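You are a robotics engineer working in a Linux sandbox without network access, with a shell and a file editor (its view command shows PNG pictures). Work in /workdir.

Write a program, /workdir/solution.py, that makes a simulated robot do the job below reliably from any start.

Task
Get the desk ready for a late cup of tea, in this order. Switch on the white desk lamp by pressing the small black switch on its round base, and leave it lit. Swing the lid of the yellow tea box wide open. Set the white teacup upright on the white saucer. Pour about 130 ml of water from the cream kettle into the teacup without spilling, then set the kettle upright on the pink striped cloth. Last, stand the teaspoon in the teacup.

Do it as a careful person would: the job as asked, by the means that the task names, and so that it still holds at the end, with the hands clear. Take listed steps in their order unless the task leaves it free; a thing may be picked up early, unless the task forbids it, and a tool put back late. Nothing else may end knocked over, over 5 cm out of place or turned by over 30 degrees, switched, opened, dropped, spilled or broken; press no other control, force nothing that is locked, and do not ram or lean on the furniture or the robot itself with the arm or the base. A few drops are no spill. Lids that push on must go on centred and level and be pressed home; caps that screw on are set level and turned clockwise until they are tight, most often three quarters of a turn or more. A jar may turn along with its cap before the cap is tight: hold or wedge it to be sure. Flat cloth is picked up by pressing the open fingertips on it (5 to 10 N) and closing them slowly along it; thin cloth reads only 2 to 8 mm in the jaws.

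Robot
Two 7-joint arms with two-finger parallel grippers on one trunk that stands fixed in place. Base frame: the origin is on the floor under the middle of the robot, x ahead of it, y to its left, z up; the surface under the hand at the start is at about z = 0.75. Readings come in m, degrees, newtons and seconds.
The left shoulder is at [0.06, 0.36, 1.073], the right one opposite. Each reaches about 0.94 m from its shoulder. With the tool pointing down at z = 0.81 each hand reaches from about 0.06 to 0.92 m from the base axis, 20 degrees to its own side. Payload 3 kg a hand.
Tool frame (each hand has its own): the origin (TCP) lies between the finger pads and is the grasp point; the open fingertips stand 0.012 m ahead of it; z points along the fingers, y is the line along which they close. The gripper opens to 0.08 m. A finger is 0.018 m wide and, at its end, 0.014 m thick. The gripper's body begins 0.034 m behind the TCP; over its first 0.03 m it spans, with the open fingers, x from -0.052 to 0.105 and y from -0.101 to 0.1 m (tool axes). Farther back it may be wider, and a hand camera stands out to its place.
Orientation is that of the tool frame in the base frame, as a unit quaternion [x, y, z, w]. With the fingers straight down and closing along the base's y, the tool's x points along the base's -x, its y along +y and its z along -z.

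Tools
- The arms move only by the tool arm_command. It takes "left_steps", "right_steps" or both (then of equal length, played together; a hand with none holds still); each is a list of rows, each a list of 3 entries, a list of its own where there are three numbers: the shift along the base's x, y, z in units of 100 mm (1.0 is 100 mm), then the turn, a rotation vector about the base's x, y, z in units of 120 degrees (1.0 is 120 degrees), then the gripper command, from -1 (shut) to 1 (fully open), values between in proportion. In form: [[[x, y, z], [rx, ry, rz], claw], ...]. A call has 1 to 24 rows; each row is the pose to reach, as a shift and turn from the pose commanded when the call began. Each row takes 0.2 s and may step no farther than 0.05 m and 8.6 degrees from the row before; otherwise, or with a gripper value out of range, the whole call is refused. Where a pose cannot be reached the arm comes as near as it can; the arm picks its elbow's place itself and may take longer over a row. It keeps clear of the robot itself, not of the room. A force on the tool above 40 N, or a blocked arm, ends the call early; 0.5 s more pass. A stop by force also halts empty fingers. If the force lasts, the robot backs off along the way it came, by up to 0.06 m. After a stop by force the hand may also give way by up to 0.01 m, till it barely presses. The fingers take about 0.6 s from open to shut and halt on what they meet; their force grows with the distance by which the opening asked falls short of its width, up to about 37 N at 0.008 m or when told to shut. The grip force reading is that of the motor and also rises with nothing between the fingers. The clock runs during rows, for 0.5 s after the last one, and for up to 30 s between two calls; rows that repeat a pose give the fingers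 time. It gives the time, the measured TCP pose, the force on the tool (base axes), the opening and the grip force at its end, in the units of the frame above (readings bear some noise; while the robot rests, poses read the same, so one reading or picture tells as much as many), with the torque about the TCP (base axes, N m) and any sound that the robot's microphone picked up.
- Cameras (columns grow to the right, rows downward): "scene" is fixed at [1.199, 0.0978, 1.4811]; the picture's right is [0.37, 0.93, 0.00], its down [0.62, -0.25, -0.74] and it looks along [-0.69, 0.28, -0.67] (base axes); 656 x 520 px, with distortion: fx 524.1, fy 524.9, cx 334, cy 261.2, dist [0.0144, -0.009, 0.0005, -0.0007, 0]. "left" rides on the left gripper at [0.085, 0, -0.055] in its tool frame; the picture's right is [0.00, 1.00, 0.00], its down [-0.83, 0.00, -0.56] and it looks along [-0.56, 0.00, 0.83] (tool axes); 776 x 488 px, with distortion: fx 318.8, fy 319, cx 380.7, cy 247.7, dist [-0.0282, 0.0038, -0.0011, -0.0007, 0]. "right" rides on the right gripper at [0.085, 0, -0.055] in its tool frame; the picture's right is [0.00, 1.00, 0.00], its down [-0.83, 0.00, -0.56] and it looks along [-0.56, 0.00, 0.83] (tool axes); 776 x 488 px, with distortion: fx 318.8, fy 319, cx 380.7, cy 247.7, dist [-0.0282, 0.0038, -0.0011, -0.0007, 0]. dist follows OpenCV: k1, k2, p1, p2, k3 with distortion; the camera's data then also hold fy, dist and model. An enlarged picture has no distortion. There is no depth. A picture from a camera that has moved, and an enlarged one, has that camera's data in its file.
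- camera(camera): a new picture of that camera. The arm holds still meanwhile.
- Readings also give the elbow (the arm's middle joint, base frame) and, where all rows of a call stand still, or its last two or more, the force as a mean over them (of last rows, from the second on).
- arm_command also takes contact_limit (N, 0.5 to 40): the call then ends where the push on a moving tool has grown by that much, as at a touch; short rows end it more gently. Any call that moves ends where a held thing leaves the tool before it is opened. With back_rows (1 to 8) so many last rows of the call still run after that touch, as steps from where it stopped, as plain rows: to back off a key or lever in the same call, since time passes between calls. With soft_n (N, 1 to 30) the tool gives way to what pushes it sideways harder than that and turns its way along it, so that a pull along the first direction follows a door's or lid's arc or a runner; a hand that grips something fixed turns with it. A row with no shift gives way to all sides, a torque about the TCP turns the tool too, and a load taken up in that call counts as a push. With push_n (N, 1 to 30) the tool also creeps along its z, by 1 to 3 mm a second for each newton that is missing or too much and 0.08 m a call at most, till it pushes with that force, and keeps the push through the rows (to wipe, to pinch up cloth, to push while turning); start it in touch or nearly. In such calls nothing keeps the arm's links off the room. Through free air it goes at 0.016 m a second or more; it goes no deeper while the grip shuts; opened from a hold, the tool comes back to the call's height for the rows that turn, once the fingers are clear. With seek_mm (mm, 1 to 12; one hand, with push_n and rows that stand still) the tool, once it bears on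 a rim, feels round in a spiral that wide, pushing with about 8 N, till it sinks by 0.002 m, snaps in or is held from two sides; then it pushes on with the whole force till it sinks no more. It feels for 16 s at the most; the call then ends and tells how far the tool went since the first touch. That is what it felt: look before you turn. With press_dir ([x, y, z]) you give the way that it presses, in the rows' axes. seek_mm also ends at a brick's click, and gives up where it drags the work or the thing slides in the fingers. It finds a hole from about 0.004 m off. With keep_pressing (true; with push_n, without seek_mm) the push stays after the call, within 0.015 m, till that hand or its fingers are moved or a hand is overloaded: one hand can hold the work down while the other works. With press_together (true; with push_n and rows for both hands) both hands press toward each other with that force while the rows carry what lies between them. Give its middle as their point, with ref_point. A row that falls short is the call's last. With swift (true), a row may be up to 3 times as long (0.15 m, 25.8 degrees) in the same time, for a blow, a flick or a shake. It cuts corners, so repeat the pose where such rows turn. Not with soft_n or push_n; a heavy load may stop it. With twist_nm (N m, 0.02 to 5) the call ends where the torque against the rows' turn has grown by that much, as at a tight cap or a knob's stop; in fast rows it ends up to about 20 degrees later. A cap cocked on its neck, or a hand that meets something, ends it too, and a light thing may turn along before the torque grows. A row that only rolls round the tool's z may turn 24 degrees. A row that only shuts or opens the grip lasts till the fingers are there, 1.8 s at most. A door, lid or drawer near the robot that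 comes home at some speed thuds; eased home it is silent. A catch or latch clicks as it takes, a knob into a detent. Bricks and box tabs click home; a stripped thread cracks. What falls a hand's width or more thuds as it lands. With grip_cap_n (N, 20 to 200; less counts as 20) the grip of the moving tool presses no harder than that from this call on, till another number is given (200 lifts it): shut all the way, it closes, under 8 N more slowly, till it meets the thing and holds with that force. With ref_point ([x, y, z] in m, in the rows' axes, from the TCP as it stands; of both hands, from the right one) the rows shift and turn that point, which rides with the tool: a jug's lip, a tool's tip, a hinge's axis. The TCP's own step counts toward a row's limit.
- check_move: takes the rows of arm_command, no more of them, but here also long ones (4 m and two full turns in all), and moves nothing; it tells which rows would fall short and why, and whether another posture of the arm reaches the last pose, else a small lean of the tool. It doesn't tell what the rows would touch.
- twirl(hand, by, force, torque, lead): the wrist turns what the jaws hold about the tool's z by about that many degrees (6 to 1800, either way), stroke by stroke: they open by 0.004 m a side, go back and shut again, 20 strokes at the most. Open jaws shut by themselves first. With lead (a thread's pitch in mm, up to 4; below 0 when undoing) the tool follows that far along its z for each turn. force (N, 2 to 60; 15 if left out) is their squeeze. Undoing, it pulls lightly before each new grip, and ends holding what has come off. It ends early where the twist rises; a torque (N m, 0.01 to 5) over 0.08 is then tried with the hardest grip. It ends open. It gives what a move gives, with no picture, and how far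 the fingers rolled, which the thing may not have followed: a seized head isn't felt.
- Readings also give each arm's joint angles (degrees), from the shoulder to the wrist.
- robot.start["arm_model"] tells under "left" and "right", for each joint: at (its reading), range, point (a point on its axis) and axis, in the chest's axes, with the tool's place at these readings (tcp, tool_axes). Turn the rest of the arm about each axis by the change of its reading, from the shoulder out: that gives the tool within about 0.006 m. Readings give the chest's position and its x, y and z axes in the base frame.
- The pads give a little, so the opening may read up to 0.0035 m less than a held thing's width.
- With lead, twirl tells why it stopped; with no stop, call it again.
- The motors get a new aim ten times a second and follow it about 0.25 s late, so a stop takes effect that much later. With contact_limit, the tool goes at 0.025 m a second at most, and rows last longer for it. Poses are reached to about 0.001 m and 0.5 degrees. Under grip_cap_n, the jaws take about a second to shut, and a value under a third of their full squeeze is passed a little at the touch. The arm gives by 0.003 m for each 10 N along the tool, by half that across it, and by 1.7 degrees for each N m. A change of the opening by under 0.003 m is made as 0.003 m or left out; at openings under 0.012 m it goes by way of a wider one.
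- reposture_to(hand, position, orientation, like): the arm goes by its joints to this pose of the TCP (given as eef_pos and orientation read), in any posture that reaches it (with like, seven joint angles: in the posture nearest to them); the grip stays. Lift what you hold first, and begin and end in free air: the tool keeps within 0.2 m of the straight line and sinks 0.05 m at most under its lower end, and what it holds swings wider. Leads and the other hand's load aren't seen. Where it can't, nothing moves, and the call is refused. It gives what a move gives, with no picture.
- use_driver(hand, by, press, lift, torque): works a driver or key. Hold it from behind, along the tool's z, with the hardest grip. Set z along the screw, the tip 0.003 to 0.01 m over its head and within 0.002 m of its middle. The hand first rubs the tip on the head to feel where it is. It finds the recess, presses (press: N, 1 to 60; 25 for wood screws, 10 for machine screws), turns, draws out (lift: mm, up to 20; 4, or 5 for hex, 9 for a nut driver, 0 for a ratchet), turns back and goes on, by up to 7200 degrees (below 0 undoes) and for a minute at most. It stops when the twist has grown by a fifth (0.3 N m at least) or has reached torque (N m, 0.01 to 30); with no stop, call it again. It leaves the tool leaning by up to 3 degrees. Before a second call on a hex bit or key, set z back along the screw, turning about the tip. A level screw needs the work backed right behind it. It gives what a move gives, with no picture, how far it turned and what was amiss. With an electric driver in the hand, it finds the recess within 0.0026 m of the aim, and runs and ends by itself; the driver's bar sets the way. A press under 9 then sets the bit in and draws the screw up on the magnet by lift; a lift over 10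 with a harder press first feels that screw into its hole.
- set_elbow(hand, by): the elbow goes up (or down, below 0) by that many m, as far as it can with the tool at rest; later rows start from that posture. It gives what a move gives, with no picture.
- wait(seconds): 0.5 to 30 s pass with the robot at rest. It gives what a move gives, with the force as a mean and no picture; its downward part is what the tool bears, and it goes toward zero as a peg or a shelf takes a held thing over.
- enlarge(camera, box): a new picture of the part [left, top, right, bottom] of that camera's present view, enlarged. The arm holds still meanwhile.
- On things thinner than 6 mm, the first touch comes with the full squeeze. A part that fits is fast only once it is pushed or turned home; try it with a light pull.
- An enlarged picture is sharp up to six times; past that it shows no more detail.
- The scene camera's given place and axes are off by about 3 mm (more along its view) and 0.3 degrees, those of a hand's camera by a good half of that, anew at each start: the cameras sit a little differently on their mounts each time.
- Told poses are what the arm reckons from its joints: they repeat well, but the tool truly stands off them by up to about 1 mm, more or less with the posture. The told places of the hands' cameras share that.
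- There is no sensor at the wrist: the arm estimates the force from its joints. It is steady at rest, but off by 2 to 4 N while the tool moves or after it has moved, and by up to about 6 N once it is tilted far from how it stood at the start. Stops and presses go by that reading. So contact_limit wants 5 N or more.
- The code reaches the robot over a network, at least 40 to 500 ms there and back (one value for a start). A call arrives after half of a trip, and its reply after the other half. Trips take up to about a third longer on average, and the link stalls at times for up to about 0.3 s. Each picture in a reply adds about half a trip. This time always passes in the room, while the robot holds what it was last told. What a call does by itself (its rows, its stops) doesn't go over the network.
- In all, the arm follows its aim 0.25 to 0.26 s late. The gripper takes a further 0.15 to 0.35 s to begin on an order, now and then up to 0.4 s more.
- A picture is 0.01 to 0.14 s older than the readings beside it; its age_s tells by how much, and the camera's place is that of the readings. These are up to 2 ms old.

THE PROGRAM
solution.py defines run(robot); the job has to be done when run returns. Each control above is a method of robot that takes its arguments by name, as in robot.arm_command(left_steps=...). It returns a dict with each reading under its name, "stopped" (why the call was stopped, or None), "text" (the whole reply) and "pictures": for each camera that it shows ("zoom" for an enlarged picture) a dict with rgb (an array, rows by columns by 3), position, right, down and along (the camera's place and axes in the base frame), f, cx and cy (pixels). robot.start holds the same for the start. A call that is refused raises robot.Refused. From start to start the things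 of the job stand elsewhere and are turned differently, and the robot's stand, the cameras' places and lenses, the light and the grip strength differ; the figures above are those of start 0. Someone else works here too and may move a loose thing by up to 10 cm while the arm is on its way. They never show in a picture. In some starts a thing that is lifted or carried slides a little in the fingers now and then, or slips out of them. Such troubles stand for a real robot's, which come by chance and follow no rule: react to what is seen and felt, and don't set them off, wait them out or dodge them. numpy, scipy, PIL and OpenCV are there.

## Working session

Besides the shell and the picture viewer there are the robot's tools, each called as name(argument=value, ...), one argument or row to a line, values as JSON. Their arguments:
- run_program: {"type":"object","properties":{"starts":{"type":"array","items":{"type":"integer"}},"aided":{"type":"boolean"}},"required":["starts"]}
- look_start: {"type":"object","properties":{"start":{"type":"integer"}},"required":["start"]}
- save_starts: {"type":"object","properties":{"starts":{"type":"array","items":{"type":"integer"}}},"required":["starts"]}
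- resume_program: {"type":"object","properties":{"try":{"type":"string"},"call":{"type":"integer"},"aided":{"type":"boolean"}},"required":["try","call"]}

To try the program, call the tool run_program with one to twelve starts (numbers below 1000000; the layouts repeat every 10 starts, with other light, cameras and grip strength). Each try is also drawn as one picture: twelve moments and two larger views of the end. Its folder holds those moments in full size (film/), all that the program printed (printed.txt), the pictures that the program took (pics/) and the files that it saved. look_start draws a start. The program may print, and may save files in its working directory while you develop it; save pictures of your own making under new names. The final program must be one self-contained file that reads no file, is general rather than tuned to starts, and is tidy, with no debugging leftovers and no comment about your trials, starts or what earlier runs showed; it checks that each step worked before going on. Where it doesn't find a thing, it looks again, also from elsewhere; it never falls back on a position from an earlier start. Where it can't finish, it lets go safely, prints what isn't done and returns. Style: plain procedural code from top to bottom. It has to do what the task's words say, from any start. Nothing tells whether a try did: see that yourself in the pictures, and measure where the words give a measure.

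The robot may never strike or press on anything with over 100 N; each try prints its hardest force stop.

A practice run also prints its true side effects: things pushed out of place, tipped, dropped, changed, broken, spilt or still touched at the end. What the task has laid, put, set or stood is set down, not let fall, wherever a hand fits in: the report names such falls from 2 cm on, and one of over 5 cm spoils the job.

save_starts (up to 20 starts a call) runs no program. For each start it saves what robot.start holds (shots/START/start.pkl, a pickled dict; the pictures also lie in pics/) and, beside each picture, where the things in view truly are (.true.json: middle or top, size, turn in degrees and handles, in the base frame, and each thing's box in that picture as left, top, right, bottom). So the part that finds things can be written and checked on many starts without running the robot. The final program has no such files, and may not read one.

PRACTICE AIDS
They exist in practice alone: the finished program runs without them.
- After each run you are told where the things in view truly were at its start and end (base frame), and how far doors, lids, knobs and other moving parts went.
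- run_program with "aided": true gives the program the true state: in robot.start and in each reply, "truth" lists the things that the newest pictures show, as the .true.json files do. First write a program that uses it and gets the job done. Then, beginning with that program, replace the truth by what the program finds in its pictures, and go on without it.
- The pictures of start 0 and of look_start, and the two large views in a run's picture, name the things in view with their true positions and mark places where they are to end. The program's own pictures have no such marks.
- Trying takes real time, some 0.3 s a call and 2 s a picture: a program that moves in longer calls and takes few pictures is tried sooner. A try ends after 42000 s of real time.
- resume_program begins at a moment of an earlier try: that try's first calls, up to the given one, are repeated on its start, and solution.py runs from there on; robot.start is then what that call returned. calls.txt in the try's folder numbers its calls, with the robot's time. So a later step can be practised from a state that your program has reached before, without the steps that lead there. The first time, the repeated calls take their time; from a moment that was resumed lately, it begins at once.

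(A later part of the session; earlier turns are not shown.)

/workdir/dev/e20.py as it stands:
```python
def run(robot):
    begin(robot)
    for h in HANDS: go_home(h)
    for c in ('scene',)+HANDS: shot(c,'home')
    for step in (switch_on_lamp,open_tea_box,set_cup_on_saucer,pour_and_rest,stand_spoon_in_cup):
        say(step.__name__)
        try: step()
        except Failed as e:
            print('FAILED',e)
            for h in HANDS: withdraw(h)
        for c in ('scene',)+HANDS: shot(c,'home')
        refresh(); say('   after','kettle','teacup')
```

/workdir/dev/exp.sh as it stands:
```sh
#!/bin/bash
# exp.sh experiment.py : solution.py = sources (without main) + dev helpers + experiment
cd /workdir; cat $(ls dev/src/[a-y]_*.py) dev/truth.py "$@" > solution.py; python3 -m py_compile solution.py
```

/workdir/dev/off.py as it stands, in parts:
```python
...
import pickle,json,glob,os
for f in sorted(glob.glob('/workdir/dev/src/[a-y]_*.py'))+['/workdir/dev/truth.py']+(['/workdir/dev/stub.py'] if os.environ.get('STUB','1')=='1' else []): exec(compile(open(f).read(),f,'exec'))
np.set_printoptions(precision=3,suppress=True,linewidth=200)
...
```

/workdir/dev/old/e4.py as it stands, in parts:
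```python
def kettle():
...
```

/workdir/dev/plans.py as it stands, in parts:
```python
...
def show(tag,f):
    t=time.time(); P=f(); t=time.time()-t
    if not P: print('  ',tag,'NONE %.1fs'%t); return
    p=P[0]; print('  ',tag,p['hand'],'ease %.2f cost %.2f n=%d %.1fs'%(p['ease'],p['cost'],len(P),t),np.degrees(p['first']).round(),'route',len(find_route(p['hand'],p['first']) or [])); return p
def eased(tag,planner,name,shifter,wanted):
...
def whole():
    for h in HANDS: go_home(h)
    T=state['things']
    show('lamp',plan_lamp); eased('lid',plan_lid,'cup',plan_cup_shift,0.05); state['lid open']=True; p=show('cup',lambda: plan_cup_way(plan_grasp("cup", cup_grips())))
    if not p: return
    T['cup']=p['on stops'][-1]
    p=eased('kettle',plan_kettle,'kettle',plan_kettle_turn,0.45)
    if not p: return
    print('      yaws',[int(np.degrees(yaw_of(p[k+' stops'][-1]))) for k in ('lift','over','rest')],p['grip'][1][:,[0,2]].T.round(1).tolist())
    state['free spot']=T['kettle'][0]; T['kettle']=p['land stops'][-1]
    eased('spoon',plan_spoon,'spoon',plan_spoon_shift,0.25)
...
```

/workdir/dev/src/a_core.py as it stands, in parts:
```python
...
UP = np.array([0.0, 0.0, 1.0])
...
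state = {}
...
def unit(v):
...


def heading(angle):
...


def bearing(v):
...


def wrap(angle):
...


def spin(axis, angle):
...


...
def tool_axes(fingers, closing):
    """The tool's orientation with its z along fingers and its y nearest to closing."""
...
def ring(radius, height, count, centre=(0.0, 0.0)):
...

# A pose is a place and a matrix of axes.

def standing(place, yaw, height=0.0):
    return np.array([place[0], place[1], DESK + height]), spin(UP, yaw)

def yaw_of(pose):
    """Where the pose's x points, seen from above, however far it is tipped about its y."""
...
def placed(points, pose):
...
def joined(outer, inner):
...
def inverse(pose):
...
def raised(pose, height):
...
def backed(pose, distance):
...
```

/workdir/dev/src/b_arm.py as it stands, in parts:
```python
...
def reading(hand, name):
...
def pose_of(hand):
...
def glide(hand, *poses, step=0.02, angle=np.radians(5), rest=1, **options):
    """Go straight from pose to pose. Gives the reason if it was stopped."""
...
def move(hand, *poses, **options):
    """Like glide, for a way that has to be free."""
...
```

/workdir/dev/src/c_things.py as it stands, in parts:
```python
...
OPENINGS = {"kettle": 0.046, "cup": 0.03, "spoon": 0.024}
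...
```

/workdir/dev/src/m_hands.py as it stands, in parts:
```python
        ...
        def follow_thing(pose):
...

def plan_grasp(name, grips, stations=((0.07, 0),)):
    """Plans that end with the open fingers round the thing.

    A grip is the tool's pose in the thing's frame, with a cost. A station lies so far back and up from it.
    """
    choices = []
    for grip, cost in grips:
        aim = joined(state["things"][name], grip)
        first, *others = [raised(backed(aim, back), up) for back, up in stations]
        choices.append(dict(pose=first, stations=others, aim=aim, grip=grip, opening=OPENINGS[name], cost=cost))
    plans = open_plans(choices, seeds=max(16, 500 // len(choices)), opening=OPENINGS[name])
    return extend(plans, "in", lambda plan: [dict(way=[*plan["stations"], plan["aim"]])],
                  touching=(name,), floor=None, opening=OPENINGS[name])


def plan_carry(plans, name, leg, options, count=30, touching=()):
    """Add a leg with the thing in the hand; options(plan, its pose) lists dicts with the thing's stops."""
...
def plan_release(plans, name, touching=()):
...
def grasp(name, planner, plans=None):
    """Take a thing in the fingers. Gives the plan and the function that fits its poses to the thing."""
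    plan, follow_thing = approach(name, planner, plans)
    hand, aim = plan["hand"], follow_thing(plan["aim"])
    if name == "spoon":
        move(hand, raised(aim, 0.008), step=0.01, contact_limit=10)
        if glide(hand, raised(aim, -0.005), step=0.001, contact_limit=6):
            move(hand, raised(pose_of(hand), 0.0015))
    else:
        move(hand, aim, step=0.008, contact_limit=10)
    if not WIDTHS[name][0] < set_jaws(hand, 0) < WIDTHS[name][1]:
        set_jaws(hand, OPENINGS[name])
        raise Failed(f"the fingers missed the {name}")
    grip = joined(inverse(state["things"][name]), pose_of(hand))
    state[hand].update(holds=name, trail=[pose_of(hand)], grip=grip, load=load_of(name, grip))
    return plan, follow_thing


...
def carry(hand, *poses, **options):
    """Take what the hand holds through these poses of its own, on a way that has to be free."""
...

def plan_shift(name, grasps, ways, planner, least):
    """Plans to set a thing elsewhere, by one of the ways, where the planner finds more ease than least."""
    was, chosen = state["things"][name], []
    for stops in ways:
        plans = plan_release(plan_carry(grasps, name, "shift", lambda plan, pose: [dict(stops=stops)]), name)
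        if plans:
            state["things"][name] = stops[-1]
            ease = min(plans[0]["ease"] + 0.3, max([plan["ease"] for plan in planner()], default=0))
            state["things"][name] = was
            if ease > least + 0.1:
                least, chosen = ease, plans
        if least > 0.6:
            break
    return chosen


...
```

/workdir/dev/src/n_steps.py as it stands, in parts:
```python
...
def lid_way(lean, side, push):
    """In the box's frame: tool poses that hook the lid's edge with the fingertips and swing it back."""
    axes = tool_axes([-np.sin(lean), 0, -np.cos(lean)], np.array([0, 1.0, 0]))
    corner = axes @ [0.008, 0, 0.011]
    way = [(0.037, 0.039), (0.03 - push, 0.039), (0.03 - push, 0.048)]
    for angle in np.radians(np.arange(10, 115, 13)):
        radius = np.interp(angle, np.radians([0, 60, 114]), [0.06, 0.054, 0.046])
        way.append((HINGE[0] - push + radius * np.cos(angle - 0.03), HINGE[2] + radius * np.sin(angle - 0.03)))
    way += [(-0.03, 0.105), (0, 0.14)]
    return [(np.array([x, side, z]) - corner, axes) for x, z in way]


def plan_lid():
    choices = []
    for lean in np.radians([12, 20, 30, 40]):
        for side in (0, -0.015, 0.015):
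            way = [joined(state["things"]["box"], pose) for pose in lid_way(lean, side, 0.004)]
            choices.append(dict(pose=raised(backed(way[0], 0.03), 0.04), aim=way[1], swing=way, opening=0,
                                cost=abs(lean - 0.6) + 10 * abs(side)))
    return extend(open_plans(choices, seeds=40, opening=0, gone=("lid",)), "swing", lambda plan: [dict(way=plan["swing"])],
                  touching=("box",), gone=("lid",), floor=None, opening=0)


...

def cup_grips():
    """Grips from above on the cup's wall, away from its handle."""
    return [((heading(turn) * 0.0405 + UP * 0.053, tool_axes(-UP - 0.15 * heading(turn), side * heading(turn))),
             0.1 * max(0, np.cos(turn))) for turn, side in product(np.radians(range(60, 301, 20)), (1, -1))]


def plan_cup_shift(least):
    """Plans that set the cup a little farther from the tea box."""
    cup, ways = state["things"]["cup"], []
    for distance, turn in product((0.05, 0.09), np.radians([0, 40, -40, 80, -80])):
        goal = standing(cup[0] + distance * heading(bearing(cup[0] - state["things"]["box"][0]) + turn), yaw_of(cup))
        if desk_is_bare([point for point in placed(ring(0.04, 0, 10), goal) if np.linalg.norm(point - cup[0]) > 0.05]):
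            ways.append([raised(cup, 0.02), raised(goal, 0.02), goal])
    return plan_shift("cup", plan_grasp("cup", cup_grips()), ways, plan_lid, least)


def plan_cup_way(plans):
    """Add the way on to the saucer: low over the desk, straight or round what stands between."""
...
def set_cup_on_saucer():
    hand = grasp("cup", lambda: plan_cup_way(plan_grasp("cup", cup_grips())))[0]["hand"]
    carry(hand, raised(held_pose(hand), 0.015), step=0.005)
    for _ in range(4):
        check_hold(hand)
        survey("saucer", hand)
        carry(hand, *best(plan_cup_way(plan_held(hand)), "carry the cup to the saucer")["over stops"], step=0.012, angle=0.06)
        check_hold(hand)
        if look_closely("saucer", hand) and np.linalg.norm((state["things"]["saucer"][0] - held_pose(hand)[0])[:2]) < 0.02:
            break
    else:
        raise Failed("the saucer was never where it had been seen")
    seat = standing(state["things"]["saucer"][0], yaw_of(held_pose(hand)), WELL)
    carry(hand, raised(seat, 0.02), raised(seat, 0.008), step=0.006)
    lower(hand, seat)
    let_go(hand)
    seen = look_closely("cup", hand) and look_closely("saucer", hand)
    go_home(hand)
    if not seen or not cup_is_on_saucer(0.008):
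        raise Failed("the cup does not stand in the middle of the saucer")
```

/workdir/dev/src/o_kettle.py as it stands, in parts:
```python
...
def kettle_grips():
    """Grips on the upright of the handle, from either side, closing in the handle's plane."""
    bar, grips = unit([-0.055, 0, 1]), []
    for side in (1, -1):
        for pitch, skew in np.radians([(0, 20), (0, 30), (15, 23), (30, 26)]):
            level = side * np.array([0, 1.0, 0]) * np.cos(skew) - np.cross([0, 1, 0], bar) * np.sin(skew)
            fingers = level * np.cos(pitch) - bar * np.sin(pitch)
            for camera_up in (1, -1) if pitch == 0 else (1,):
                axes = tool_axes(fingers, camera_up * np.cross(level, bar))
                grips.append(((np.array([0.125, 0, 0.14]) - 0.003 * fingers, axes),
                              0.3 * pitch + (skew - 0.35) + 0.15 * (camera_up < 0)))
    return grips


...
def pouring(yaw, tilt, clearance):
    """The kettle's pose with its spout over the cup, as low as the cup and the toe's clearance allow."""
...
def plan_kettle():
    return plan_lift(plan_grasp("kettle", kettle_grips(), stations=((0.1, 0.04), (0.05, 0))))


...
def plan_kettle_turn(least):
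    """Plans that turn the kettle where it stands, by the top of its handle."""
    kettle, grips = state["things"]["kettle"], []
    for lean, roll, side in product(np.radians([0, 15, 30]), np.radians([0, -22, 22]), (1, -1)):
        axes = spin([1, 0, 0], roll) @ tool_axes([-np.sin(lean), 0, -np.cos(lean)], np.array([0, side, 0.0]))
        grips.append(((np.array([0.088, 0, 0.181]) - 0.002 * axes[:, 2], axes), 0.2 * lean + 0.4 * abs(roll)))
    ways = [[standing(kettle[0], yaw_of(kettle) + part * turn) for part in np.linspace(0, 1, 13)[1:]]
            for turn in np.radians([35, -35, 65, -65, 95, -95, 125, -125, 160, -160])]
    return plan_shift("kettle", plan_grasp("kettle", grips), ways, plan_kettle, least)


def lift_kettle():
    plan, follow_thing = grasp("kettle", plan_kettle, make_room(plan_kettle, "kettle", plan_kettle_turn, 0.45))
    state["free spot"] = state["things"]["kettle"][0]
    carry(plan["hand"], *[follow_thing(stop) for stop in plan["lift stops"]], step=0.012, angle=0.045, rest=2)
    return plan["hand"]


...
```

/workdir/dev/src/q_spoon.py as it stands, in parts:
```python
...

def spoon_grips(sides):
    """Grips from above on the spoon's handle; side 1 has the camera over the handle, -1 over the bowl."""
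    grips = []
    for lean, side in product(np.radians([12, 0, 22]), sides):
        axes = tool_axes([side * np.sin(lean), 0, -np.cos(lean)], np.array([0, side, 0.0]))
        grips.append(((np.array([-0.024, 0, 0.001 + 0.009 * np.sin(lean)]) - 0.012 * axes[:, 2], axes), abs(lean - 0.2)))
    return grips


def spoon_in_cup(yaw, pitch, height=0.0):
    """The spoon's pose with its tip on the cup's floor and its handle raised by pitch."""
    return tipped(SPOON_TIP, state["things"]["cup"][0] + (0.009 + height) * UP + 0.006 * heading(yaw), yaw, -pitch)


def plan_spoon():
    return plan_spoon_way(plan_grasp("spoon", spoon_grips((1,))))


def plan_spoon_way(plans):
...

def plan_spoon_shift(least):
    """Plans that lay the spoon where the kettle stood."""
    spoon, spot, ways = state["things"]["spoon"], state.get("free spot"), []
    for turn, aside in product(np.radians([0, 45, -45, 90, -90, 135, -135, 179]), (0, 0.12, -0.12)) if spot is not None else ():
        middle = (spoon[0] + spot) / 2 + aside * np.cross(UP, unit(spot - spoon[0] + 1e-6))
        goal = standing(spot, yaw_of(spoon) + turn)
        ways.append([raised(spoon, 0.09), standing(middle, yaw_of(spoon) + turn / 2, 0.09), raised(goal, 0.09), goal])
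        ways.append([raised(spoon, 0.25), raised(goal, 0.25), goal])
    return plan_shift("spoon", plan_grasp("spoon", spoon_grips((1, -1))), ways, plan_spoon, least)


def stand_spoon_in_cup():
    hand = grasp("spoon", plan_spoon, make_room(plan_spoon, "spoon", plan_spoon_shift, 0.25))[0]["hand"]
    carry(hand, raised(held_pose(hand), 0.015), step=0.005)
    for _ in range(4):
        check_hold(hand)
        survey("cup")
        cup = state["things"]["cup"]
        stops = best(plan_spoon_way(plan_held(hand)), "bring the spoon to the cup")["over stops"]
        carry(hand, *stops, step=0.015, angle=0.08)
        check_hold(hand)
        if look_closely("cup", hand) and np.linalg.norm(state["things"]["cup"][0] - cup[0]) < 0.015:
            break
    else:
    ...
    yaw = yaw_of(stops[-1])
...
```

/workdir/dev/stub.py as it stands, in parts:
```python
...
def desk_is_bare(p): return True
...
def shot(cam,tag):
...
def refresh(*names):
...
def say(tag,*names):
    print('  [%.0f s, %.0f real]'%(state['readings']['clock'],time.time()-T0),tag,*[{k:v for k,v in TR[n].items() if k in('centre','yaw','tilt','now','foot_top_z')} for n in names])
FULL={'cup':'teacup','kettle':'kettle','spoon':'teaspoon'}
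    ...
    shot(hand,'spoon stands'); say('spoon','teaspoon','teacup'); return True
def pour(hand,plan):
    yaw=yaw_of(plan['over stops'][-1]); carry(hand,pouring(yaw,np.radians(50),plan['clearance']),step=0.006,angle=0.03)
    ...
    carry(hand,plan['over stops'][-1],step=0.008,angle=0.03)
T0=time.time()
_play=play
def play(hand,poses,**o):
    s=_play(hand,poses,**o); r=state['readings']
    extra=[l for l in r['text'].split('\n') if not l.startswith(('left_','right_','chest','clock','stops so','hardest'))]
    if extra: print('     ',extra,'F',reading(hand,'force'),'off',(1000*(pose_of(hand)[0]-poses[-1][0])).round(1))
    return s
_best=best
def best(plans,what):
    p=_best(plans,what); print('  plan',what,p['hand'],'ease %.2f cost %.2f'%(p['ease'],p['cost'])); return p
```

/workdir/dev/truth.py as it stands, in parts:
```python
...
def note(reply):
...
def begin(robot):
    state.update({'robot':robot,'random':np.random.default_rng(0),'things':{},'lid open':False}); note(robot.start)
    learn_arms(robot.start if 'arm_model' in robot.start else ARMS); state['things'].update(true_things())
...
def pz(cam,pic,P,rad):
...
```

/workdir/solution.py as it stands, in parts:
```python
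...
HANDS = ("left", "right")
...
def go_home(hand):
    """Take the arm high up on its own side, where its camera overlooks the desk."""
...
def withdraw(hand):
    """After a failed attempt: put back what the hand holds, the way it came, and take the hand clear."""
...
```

```bash
cd /workdir; python3 - <<'E'
def sub(p,a,b):
    p='/workdir/dev/src/'+p; s=open(p).read(); assert s.count(a)==1,(p,a,s.count(a)); open(p,'w').write(s.replace(a,b))
sub('a_core.py','''# A pose is a place and a matrix of axes.
''','''# A pose is a place and a matrix of axes.
UNMOVED = np.zeros(3), np.eye(3)

''')
sub('m_hands.py','''    A grip is the tool's pose in the thing's frame, with a cost. A station lies so far back and up from it.
    """
    choices = []
    for grip, cost in grips:
        aim = joined(state["things"][name], grip)
        first, *others = [raised(backed(aim, back), up) for back, up in stations]
        choices.append(dict(pose=first, stations=others, aim=aim, grip=grip, opening=OPENINGS[name], cost=cost))
''','''    Each of the grips is a dict: the tool's pose in the thing's frame, a cost and perhaps the nudge that the
    closing fingers give the thing. A station lies so far back and up from the grip.
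    """
    choices = []
    for option in grips:
        aim = joined(joined(state["things"][name], option.get("nudge", UNMOVED)), option["grip"])
        first, *others = [raised(backed(aim, back), up) for back, up in stations]
        choices.append(dict(option, pose=first, stations=others, aim=aim, opening=OPENINGS[name]))
''')
sub('m_hands.py','''    hand, aim = plan["hand"], follow_thing(plan["aim"])
    if name == "spoon":
        move(hand, raised(aim, 0.008), step=0.01, contact_limit=10)
        if glide(hand, raised(aim, -0.005), step=0.001, contact_limit=6):
            move(hand, raised(pose_of(hand), 0.0015))
    else:
        move(hand, aim, step=0.008, contact_limit=10)
''','''    hand, aim = plan["hand"], follow_thing(plan["aim"])
    if name == "spoon":
        if glide(hand, raised(aim, -0.005), step=0.001, contact_limit=6):
            move(hand, raised(pose_of(hand), 0.0015))
    else:
        move(hand, aim, step=0.008, contact_limit=10)
''')
sub('m_hands.py','''    grip = joined(inverse(state["things"][name]), pose_of(hand))
''','''    grip = joined(inverse(joined(state["things"][name], plan.get("nudge", UNMOVED))), pose_of(hand))
''')
sub('m_hands.py','''def plan_grasp(name, grips, stations=((0.07, 0),)):''','''def plan_grasp(name, grips, stations):''')
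sub('m_hands.py','''def plan_shift(name, grasps, ways, planner, least):
    """Plans to set a thing elsewhere, by one of the ways, where the planner finds more ease than least."""
    was, chosen = state["things"][name], []
    for stops in ways:
        plans = plan_release(plan_carry(grasps, name, "shift", lambda plan, pose: [dict(stops=stops)]), name)
        if plans:
            state["things"][name] = stops[-1]
''','''def plan_shift(name, grasps, goals, ways, planner, least):
    """Plans to set a thing at one of the goals, where the planner finds more ease than least.

    ways(pose, goal) lists dicts with the thing's stops.
    """
    was, chosen = state["things"][name], []
    for goal in goals:
        plans = plan_release(plan_carry(grasps, name, "shift", lambda plan, pose: ways(pose, goal)), name)
        if plans:
            state["things"][name] = goal
''')
sub('n_steps.py','''def cup_grips():
    """Grips from above on the cup's wall, away from its handle."""
    return [((heading(turn) * 0.0405 + UP * 0.053, tool_axes(-UP - 0.15 * heading(turn), side * heading(turn))),
             0.1 * max(0, np.cos(turn))) for turn, side in product(np.radians(range(60, 301, 20)), (1, -1))]
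''','''def plan_cup_grasp():
    """Grips from above on the cup's wall, away from its handle."""
    grips = [dict(grip=(heading(turn) * 0.0405 + UP * 0.053, tool_axes(-UP - 0.15 * heading(turn), side * heading(turn))),
                  cost=0.1 * max(0, np.cos(turn))) for turn, side in product(np.radians(range(60, 301, 20)), (1, -1))]
    return plan_grasp("cup", grips, ((0.07, 0), (0.028, 0)))
''')
sub('n_steps.py','''    cup, ways = state["things"]["cup"], []
    for distance, turn in product((0.05, 0.09), np.radians([0, 40, -40, 80, -80])):
        goal = standing(cup[0] + distance * heading(bearing(cup[0] - state["things"]["box"][0]) + turn), yaw_of(cup))
        if desk_is_bare([point for point in placed(ring(0.04, 0, 10), goal) if np.linalg.norm(point - cup[0]) > 0.05]):
            ways.append([raised(cup, 0.02), raised(goal, 0.02), goal])
    return plan_shift("cup", plan_grasp("cup", cup_grips()), ways, plan_lid, least)
''','''    cup, goals = state["things"]["cup"], []
    for distance, turn in product((0.05, 0.09), np.radians([0, 40, -40, 80, -80])):
        goal = standing(cup[0] + distance * heading(bearing(cup[0] - state["things"]["box"][0]) + turn), yaw_of(cup))
        if desk_is_bare([point for point in placed(ring(0.04, 0, 10), goal) if np.linalg.norm(point - cup[0]) > 0.05]):
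            goals.append(goal)
    return plan_shift("cup", plan_cup_grasp(), goals, lambda pose, goal: [dict(stops=[raised(pose, 0.02), raised(goal, 0.02), goal])],
                      plan_lid, least)
''')
sub('n_steps.py','''plan_cup_way(plan_grasp("cup", cup_grips())))[0]["hand"]
''','''plan_cup_way(plan_cup_grasp()))[0]["hand"]
    state["free spots"].append(state["things"]["cup"][0])
''')
sub('n_steps.py','''        radius = np.interp(angle, np.radians([0, 60, 114]), [0.06, 0.054, 0.046])''','''        radius = np.interp(angle, np.radians([0, 30, 60, 114]), [0.06, 0.055, 0.052, 0.045])''')
sub('n_steps.py','''    for lean in np.radians([12, 20, 30, 40]):
        for side in (0, -0.015, 0.015):''','''    for lean in np.radians([12, 20, 30, 40, 48]):
        for side in (0, -0.012, 0.012):''')
sub('n_steps.py','''cost=abs(lean - 0.6) + 10 * abs(side)))''','''cost=abs(lean - 0.75) + 25 * abs(side)))''')
sub('o_kettle.py','''                grips.append(((np.array([0.125, 0, 0.14]) - 0.003 * fingers, axes),
                              0.3 * pitch + (skew - 0.35) + 0.15 * (camera_up < 0)))''','''                grips.append(dict(grip=(np.array([0.125, 0, 0.14]) - 0.003 * fingers, axes),
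                                  cost=0.3 * pitch + (skew - 0.35) + 0.15 * (camera_up < 0)))''')
sub('o_kettle.py','''kettle_grips(), stations=((0.1, 0.04), (0.05, 0))))''','''kettle_grips(), ((0.1, 0.04), (0.06, 0), (0.03, 0))))''')
sub('o_kettle.py','''        grips.append(((np.array([0.088, 0, 0.181]) - 0.002 * axes[:, 2], axes), 0.2 * lean + 0.4 * abs(roll)))
    ways = [[standing(kettle[0], yaw_of(kettle) + part * turn) for part in np.linspace(0, 1, 13)[1:]]
            for turn in np.radians([35, -35, 65, -65, 95, -95, 125, -125, 160, -160])]
    return plan_shift("kettle", plan_grasp("kettle", grips), ways, plan_kettle, least)
''','''        grips.append(dict(grip=(np.array([0.088, 0, 0.181]) - 0.002 * axes[:, 2], axes), cost=0.2 * lean + 0.4 * abs(roll)))
    goals = [standing(kettle[0], yaw_of(kettle) + turn) for turn in np.radians([35, -35, 65, -65, 95, -95, 125, -125, 160, -160])]

    def ways(pose, goal):
        turn = wrap(yaw_of(goal) - yaw_of(pose))
        return [dict(stops=[standing(goal[0], yaw_of(pose) + part * turn) for part in np.linspace(0, 1, 13)[1:]])]

    return plan_shift("kettle", plan_grasp("kettle", grips, ((0.07, 0), (0.03, 0))), goals, ways, plan_kettle, least)
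''')
sub('o_kettle.py','''    state["free spot"] = state["things"]["kettle"][0]''','''    state["free spots"].append(state["things"]["kettle"][0])''')
s=open('/workdir/dev/src/q_spoon.py').read()
a=s.index('def spoon_grips'); b=s.index('def spoon_in_cup')
s=s[:a]+'''def plan_spoon_grasp(kinds):
    """Grips from above on the spoon's handle. Fingers that stand askew turn the spoon as they close.

    A kind is a side (1 has the camera over the handle, -1 over the bowl) and the fingers' lean towards the bowl.
    """
    grips, spot = [], np.array([-0.024, 0, 0])
    for skew in np.radians([0, 22, -22, 42, -42]):
        nudge = spot - spin(UP, skew) @ spot, spin(UP, skew)
        if skew and not desk_is_bare(placed(ring(0.015, 0, 8, (0.055, 0)), joined(state["things"]["spoon"], nudge))):
            continue
        for side, lean in kinds:
            lean = np.radians(lean)
            axes = tool_axes([np.sin(lean), 0, -np.cos(lean)], np.array([0, side, 0.0]))
            place = spot + (0.001 + 0.009 * abs(np.sin(lean))) * UP - 0.012 * axes[:, 2]
            grips.append(dict(grip=(place, axes), nudge=nudge, cost=0.5 * abs(lean - 0.2) + 0.5 * abs(skew)))
    return plan_grasp("spoon", grips, ((0.07, 0), (0.02, 0)))


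'''+s[b:]
s=s.replace('plan_spoon_way(plan_grasp("spoon", spoon_grips((1,))))','plan_spoon_way(plan_spoon_grasp([(1, 0), (1, 12), (1, 22), (-1, 22), (-1, 30)]))')
a=s.index('def plan_spoon_shift'); b=s.index('def stand_spoon_in_cup')
s=s[:a]+'''def plan_spoon_shift(least):
    """Plans that lay the spoon where the kettle or the cup stood."""
    def ways(spoon, goal):
        middle = (spoon[0] + goal[0]) / 2
        aside, yaw = np.cross(UP, unit(goal[0] - spoon[0] + 1e-6)), yaw_of(spoon) + wrap(yaw_of(goal) - yaw_of(spoon)) / 2
        return [dict(stops=[raised(spoon, height), standing(middle + detour * aside, yaw, height), raised(goal, height), goal], cost=height)
                for height, detour in ((0.09, 0), (0.09, 0.12), (0.09, -0.12), (0.25, 0))]

    goals = [standing(spot, yaw_of(state["things"]["spoon"]) + turn)
             for turn in np.radians([0, 45, -45, 90, -90, 135, -135, 179]) for spot in state["free spots"][::-1]]
    grasps = plan_spoon_grasp([(side, side * lean) for side in (1, -1) for lean in (-30, -15, 0, 12, 22)])
    return plan_shift("spoon", grasps, goals, ways, plan_spoon, least)


'''+s[b:]
open('/workdir/dev/src/q_spoon.py','w').write(s)
s=open('/workdir/dev/truth.py').read().replace("'lid open':False}","'lid open':False,'free spots':[]}"); open('/workdir/dev/truth.py','w').write(s)
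s=open('/workdir/dev/plans.py').read().replace('plan_grasp("cup", cup_grips())','plan_cup_grasp()').replace("state['free spot']=T['kettle'][0];","state['free spots'].append(T['kettle'][0]);").replace("    T['cup']=p['on","    state['free spots'].append(T['cup'][0]); T['cup']=p['on").replace("np.degrees(p['first']).round(),","np.degrees(p['first']).round(),'nudge %.0f'%np.degrees(yaw_of(p.get('nudge',UNMOVED))),"); open('/workdir/dev/plans.py','w').write(s)
E
cat > dev/src/p_pour.py <<'E'


# ---------------------------------------------------------------- pouring

WATER = 130
# Water goes on running for about this long after the last weighing.
RUN_ON = 1.2


def weighing(hand):
    """A time and the load then, in grams. Its zero shifts with each move, so only changes at rest count."""
    reply = note(state["robot"].wait(seconds=0.5))
    return reply["clock"] - 0.25, -reading(hand, "mean force")[2] / 0.00981


def flow_of(weighings):
    times, loads = np.array(weighings).T
    return max(0.0, -np.polyfit(times - times[0], loads, 1)[0])


def pour(hand, plan):
    """Tip the kettle step by step, and weigh what runs out while it is held still."""
    yaw, tilt = yaw_of(plan["over stops"][-1]), np.radians(50)
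    flow, flow_before, last_time = 0.0, 0.0, 0.0
    while state["poured"] + RUN_ON * flow < WATER and tilt < np.radians(85):
        carry(hand, pouring(yaw, tilt, plan["clearance"]), step=0.008, angle=0.03, rest=1)
        weighings = [weighing(hand) for _ in range(2)]
        flow = flow_of(weighings)
        before = state["poured"] + (flow + flow_before) / 2 * (weighings[0][0] - last_time if last_time else 0)
        while True:
            amount = before + weighings[0][1] - weighings[-1][1]
            if amount + RUN_ON * flow >= WATER or (flow < 7 and len(weighings) > 2) or flow + state["poured"] < 3:
                break
            weighings.append(weighing(hand))
            flow = flow_of(weighings[-4:])
        if state["poured"] or weighings[0][1] - weighings[-1][1] > 6:
            state["poured"], flow_before, last_time = amount, flow, weighings[-1][0]
        log('tilt', round(np.degrees(tilt),1), 'poured %.0f flow %.1f'%(state["poured"], flow), np.round(weighings,1).tolist())
        watch()
        tilt += np.radians(1.5 if state["poured"] else 2.5)
    state["poured"] += RUN_ON * flow
    carry(hand, pouring(yaw, tilt - np.radians(12), plan["clearance"]), step=0.02, angle=0.08, rest=4)
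    watch()
    carry(hand, plan["over stops"][-1], step=0.01, angle=0.05)
E
(python3 dev/plans.py 0 1 2 3 4 > /tmp/p0.txt 2>&1 &  python3 dev/plans.py 5 6 7 8 9 > /tmp/p1.txt 2>&1; wait); cat /tmp/p0.txt /tmp/p1.txt | cut -c1-170
```

```text
0
   lamp left ease 0.84 cost 0.42 n=1 4.5s [ -36.   38.   24.  110. -119.   36.  -30.] nudge 0 route 3
   lid left ease 0.25 cost 0.64 n=30 0.4s [  10.    5.  -17.  152.  -24.   15. -119.] nudge 0 route 3
   cup left ease 1.00 cost 0.29 n=54 4.8s [  13.    1.   -9.  151.  -12.   33. -135.] nudge 0 route 3
   kettle left ease 1.00 cost 0.74 n=29 3.4s [-55.  14.  38. 136.  31.  98.  28.] nudge 0 route 3
      yaws [121, -79, -79] [[-0.2, 0.2, 1.0], [-0.4, 0.9, -0.3]]
   spoon left ease 0.50 cost 0.75 n=26 0.7s [-11.  51.  35.  91. -49.  44.  64.] nudge -42 route 3
1
   lamp right ease 0.84 cost 0.44 n=1 5.9s [  -3.   54.   13.   79. -119.   11.  -87.] nudge 0 route 2
   lid left ease 1.00 cost 0.18 n=60 0.7s [ 69.  46. -26.  96. -41.  21. -89.] nudge 0 route 3
   cup right ease 1.00 cost 0.25 n=53 6.6s [ 32.   9.  -3. 140.   4.  40. -79.] nudge 0 route 2
   kettle right ease 0.06 cost 0.31 n=27 3.1s [ 44.  10.  26. 156. -39. 103.  -9.] nudge 0 route 3
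      shift left ease 0.96 cost 0.18 n=17 7.0s [ 45.  56.  51.  58. -41.  81.  84.] nudge 0 route 2
       to [ 0.39  -0.369  0.75 ] 142.0 top 0.75
      then kettle right ease 1.00 cost 0.55 n=29 6.4s [ -7.  51.  59. 118. -36. 136.  16.] nudge 0 route 3
      yaws [167, 167, 127] [[-0.1, 0.0, 1.0], [-0.3, 0.9, -0.0]]
   spoon right ease 0.88 cost 0.63 n=23 4.4s [ 14.  26. -27. 127.  22.  32.   2.] nudge -22 route 3
2
   lamp right ease 0.82 cost 0.44 n=1 4.6s [  -1.   56.   15.   78. -113.   15.  -91.] nudge 0 route 2
   lid right ease 0.90 cost 0.64 n=60 0.6s [  31.   21.   -6.  127.   -8.   21. -148.] nudge 0 route 2
   cup right ease 0.58 cost 0.28 n=53 6.6s [  43.   13.   -4.  134.  -11.   37. -144.] nudge 0 route 2
   kettle right ease 0.80 cost 0.43 n=28 6.3s [ 36.  47.   2.  88. -42. 126. -24.] nudge 0 route 2
      yaws [0, -119, -119] [[-0.1, -0.0, 1.0], [-0.3, -0.9, -0.0]]
   spoon right ease 1.00 cost 0.73 n=26 2.7s [  -5.   28.   -9.  116.   15.   47. -156.] nudge 42 route 2
3
   lamp right ease 0.84 cost 0.55 n=1 6.0s [ 2. 58. 10. 73. 74. 24. 80.] nudge 0 route 2
   lid left ease 1.00 cost 0.17 n=60 0.7s [  70.   53.  -31.   89.  -24.   19. -104.] nudge 0 route 3
   cup right ease 0.59 cost 0.58 n=30 5.3s [-50. -23.  85. 154.  44.  44.  98.] nudge 0 route 3
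   kettle right ease 0.80 cost 0.49 n=14 5.5s [-23.  46.  -6.  90.  53. 122.  27.] nudge 0 route 2
      yaws [0, 140, 140] [[-0.1, 0.0, 1.0], [-0.3, 0.9, -0.0]]
   spoon NONE 0.3s
      shift right ease 0.57 cost 0.77 n=26 25.8s [ 11.  35. -17. 109. -19.  55. -45.] nudge 22 route 3
       to [ 0.328 -0.159  0.75 ] 122.0 top 0.84
      then spoon right ease 0.95 cost 0.74 n=29 4.4s [-85. -31. 107. 148.  62.  66.   6.] nudge 22 route 2
4
   lamp right ease 0.83 cost 0.44 n=1 5.7s [  -1.   56.   15.   78. -113.   15.  -91.] nudge 0 route 2
   lid left ease 1.00 cost 0.16 n=60 0.6s [ 75.  43. -35. 106. -39.  13. -90.] nudge 0 route 3
   cup right ease 1.00 cost 0.49 n=60 5.9s [ 37.   7.  -2. 142.   9.  38. -61.] nudge 0 route 3
   kettle right ease 0.97 cost 0.73 n=26 4.1s [ -6.  40. -11. 101.  43. 124.  17.] nudge 0 route 2
      yaws [71, 131, 131] [[-0.1, 0.0, 1.0], [-0.3, 0.9, -0.0]]
   spoon right ease 0.92 cost 0.81 n=22 3.8s [ 34.  31. -44. 127.  38.  36. -86.] nudge 42 route 3
5
   lamp left ease 0.84 cost 0.43 n=1 6.7s [ -32.   37.   20.  109. -118.   34.  -29.] nudge 0 route 3
   lid left ease 1.00 cost 0.17 n=30 0.5s [ -13.    6.   10.  151. -107.   28.  -37.] nudge 0 route 3
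   cup left ease 0.33 cost 0.58 n=29 3.5s [ -7. -13.  30. 166.  28.  32. -47.] nudge 0 route 2
   kettle left ease 0.80 cost 0.76 n=26 3.6s [ -7.  14. -12. 148.  96.  90.  15.] nudge 0 route 3
      yaws [20, -140, 160] [[-0.1, -0.0, 1.0], [-0.3, -0.9, -0.0]]
   spoon left ease 1.00 cost 0.65 n=26 3.7s [ -8.  50.  29.  85. -28.  52.  43.] nudge -22 route 3
6
   lamp right ease 0.82 cost 0.44 n=1 4.3s [  -1.   56.   15.   78. -113.   15.  -91.] nudge 0 route 2
   lid left ease 1.00 cost 0.50 n=60 0.6s [  63.   41.  -21.   99.   -2.   28. -130.] nudge 0 route 3
   cup right ease 0.91 cost 0.86 n=44 6.8s [ 36.  19.  -1. 123.   1.  46. -91.] nudge 0 route 2
   kettle right ease 0.80 cost 0.47 n=30 5.9s [ 53.  49. -20.  89. -33. 119. -33.] nudge 0 route 2
      yaws [0, -140, -160] [[-0.1, -0.0, 1.0], [-0.3, -0.9, -0.0]]
   spoon right ease 0.79 cost 0.46 n=19 3.3s [ 38.  31. -45. 127.  39.  36. -14.] nudge 0 route 3
7
   lamp right ease 0.81 cost 0.44 n=1 6.3s [  -1.   56.   15.   78. -113.   15.  -91.] nudge 0 route 2
   lid left ease 1.00 cost 0.16 n=60 0.7s [ 75.  43. -35. 106. -39.  13. -90.] nudge 0 route 3
   cup right ease 1.00 cost 0.37 n=56 6.8s [ 26.   5.   4. 146.  13.  34. -38.] nudge 0 route 3
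   kettle NONE 0.3s
      shift left ease 0.64 cost 0.33 n=4 7.4s [ 39.  25.  39. 110. -46.  32. -71.] nudge 0 route 2
       to [ 0.353 -0.333  0.75 ] 144.0 top 0.75
      then kettle right ease 0.98 cost 0.30 n=25 6.9s [ 46.  28.  11. 123. -21. 119.  -9.] nudge 0 route 3
      yaws [144, 144, 144] [[-0.1, 0.0, 1.0], [-0.3, 0.9, -0.0]]
   spoon right ease 1.00 cost 0.57 n=29 3.8s [  17.   33.  -32.  115.   27.   52. -179.] nudge -22 route 2
8
   lamp right ease 0.92 cost 0.56 n=1 4.5s [  -3.   56.   28.   84. -121.   42.  -80.] nudge 0 route 2
   lid right ease 0.47 cost 0.64 n=60 0.5s [  35.   24.   -7.  122.   -8.   24. -143.] nudge 0 route 2
   cup left ease 1.00 cost 0.37 n=58 7.6s [  2.  20.  36. 133. -21.  24. -94.] nudge 0 route 2
   kettle right ease 1.00 cost 0.53 n=29 5.7s [ 34.  53.  -1.  65.  28. 132.  21.] nudge 0 route 3
      yaws [80, 140, 140] [[-0.2, 0.2, 1.0], [-0.4, 0.9, -0.3]]
   spoon right ease 1.00 cost 0.39 n=24 2.8s [ -22.   33.   15.  108.  -10.   52. -172.] nudge 0 route 2
9
   lamp right ease 0.82 cost 0.44 n=1 4.3s [  -1.   56.   15.   78. -113.   15.  -91.] nudge 0 route 2
   lid left ease 1.00 cost 0.18 n=60 0.5s [ 64.  40. -23. 104. -55.  18. -80.] nudge 0 route 3
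   cup right ease 0.79 cost 0.33 n=59 6.7s [  31.    7.   12.  143.  -12.   37. -122.] nudge 0 route 2
   kettle right ease 0.80 cost 0.43 n=29 5.7s [ 42.  47.  -6.  88. -39. 124. -27.] nudge 0 route 2
      yaws [0, -119, -119] [[-0.1, -0.0, 1.0], [-0.3, -0.9, -0.0]]
   spoon right ease 0.01 cost 0.82 n=28 1.0s [ 36.  24. -38. 134.  30.  30.  21.] nudge -42 route 3
      shift right ease 0.67 cost 0.76 n=25 2.0s [-12.  36.   3. 103.   8.  71.  13.] nudge -22 route 2
       to [ 0.36 -0.29  0.75] -5.0 top 0.84
      then spoon left ease 0.96 cost 0.74 n=22 1.4s [67. 44.  0. 89. -0. 47. 84.] nudge 22 route 2
```

```bash
cd /workdir; python3 - <<'E'
s=open('dev/stub.py').read()
a=s.index('def pour(hand,plan)'); b=s.index('T0=time.time()')
s=s[:a]+'''def watch():
    if state['poured']: pz('scene',state['robot'].start['pictures']['scene'],state['things']['cup'][0]+0.04*UP,0.085)
def log(*a):
    with open('log.txt','a') as f: print('[%.1f s, %.0f real]'%(state['readings']['clock'],time.time()-T0),*a,file=f)
'''+s[b:]
s=s.replace("""    print('  [%.0f s, %.0f real]'%(state['readings']['clock'],time.time()-T0),tag,""","    log(tag,")
s=s.replace("""if not l.startswith(('left_','right_','chest','clock','stops so','hardest'))]""","""if not l.startswith(('left_','right_','chest','clock','stops so','hardest')) and 'joints allow' not in l]""")
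s=s.replace("if extra: print('     ',extra,","if extra: log('     ',[e[:70] for e in extra],")
s=s.replace("p=_best(plans,what); print(","p=_best(plans,what); log(")
s=s.replace("'ease %.2f cost %.2f'%(p['ease'],p['cost'])); return p","'ease %.2f cost %.2f nudge %.0f'%(p['ease'],p['cost'],np.degrees(yaw_of(p.get('nudge',UNMOVED))))); return p")
s+='''_weighing=weighing
def weighing(hand):
    w=_weighing(hand); r=state['readings']
    log('   W',r[hand+'_mean force'],r[hand+'_force'],r[hand+'_torque'],[l for l in r['text'].split('\\n') if 'heard' in l]); return w
'''
open('dev/stub.py','w').write(s)
s=open('dev/truth.py').read().replace("'free spots':[]","'free spots':[],'poured':0"); open('dev/truth.py','w').write(s)
open('dev/e20.py','w').write('''def run(robot):
    begin(robot)
    for h in HANDS: go_home(h)
    for c in ('scene',)+HANDS: shot(c,'home')
    for step in (switch_on_lamp,open_tea_box,set_cup_on_saucer,pour_and_rest,stand_spoon_in_cup):
        for attempt in range(3):
            say(step.__name__); ok=True
            try: step()
            except Failed as e:
                print('FAILED',step.__name__,e); log('FAILED',e); ok=False
                for h in HANDS: withdraw(h)
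            for c in ('scene',)+HANDS: shot(c,'home')
            watch(); refresh(); say('   after','kettle','teacup')
            if ok or (step is pour_and_rest and state['poured']): break
        if not ok: break
    print('poured',state['poured'],'real',time.time()-T0)
''')
E
sed -i 's/tilt < np.radians(85)/tilt < np.radians(79)/' dev/src/p_pour.py
dev/exp.sh dev/stub.py dev/e20.py; python3 -m pyflakes solution.py 2>/dev/null | head
```

```text
(no output)
```

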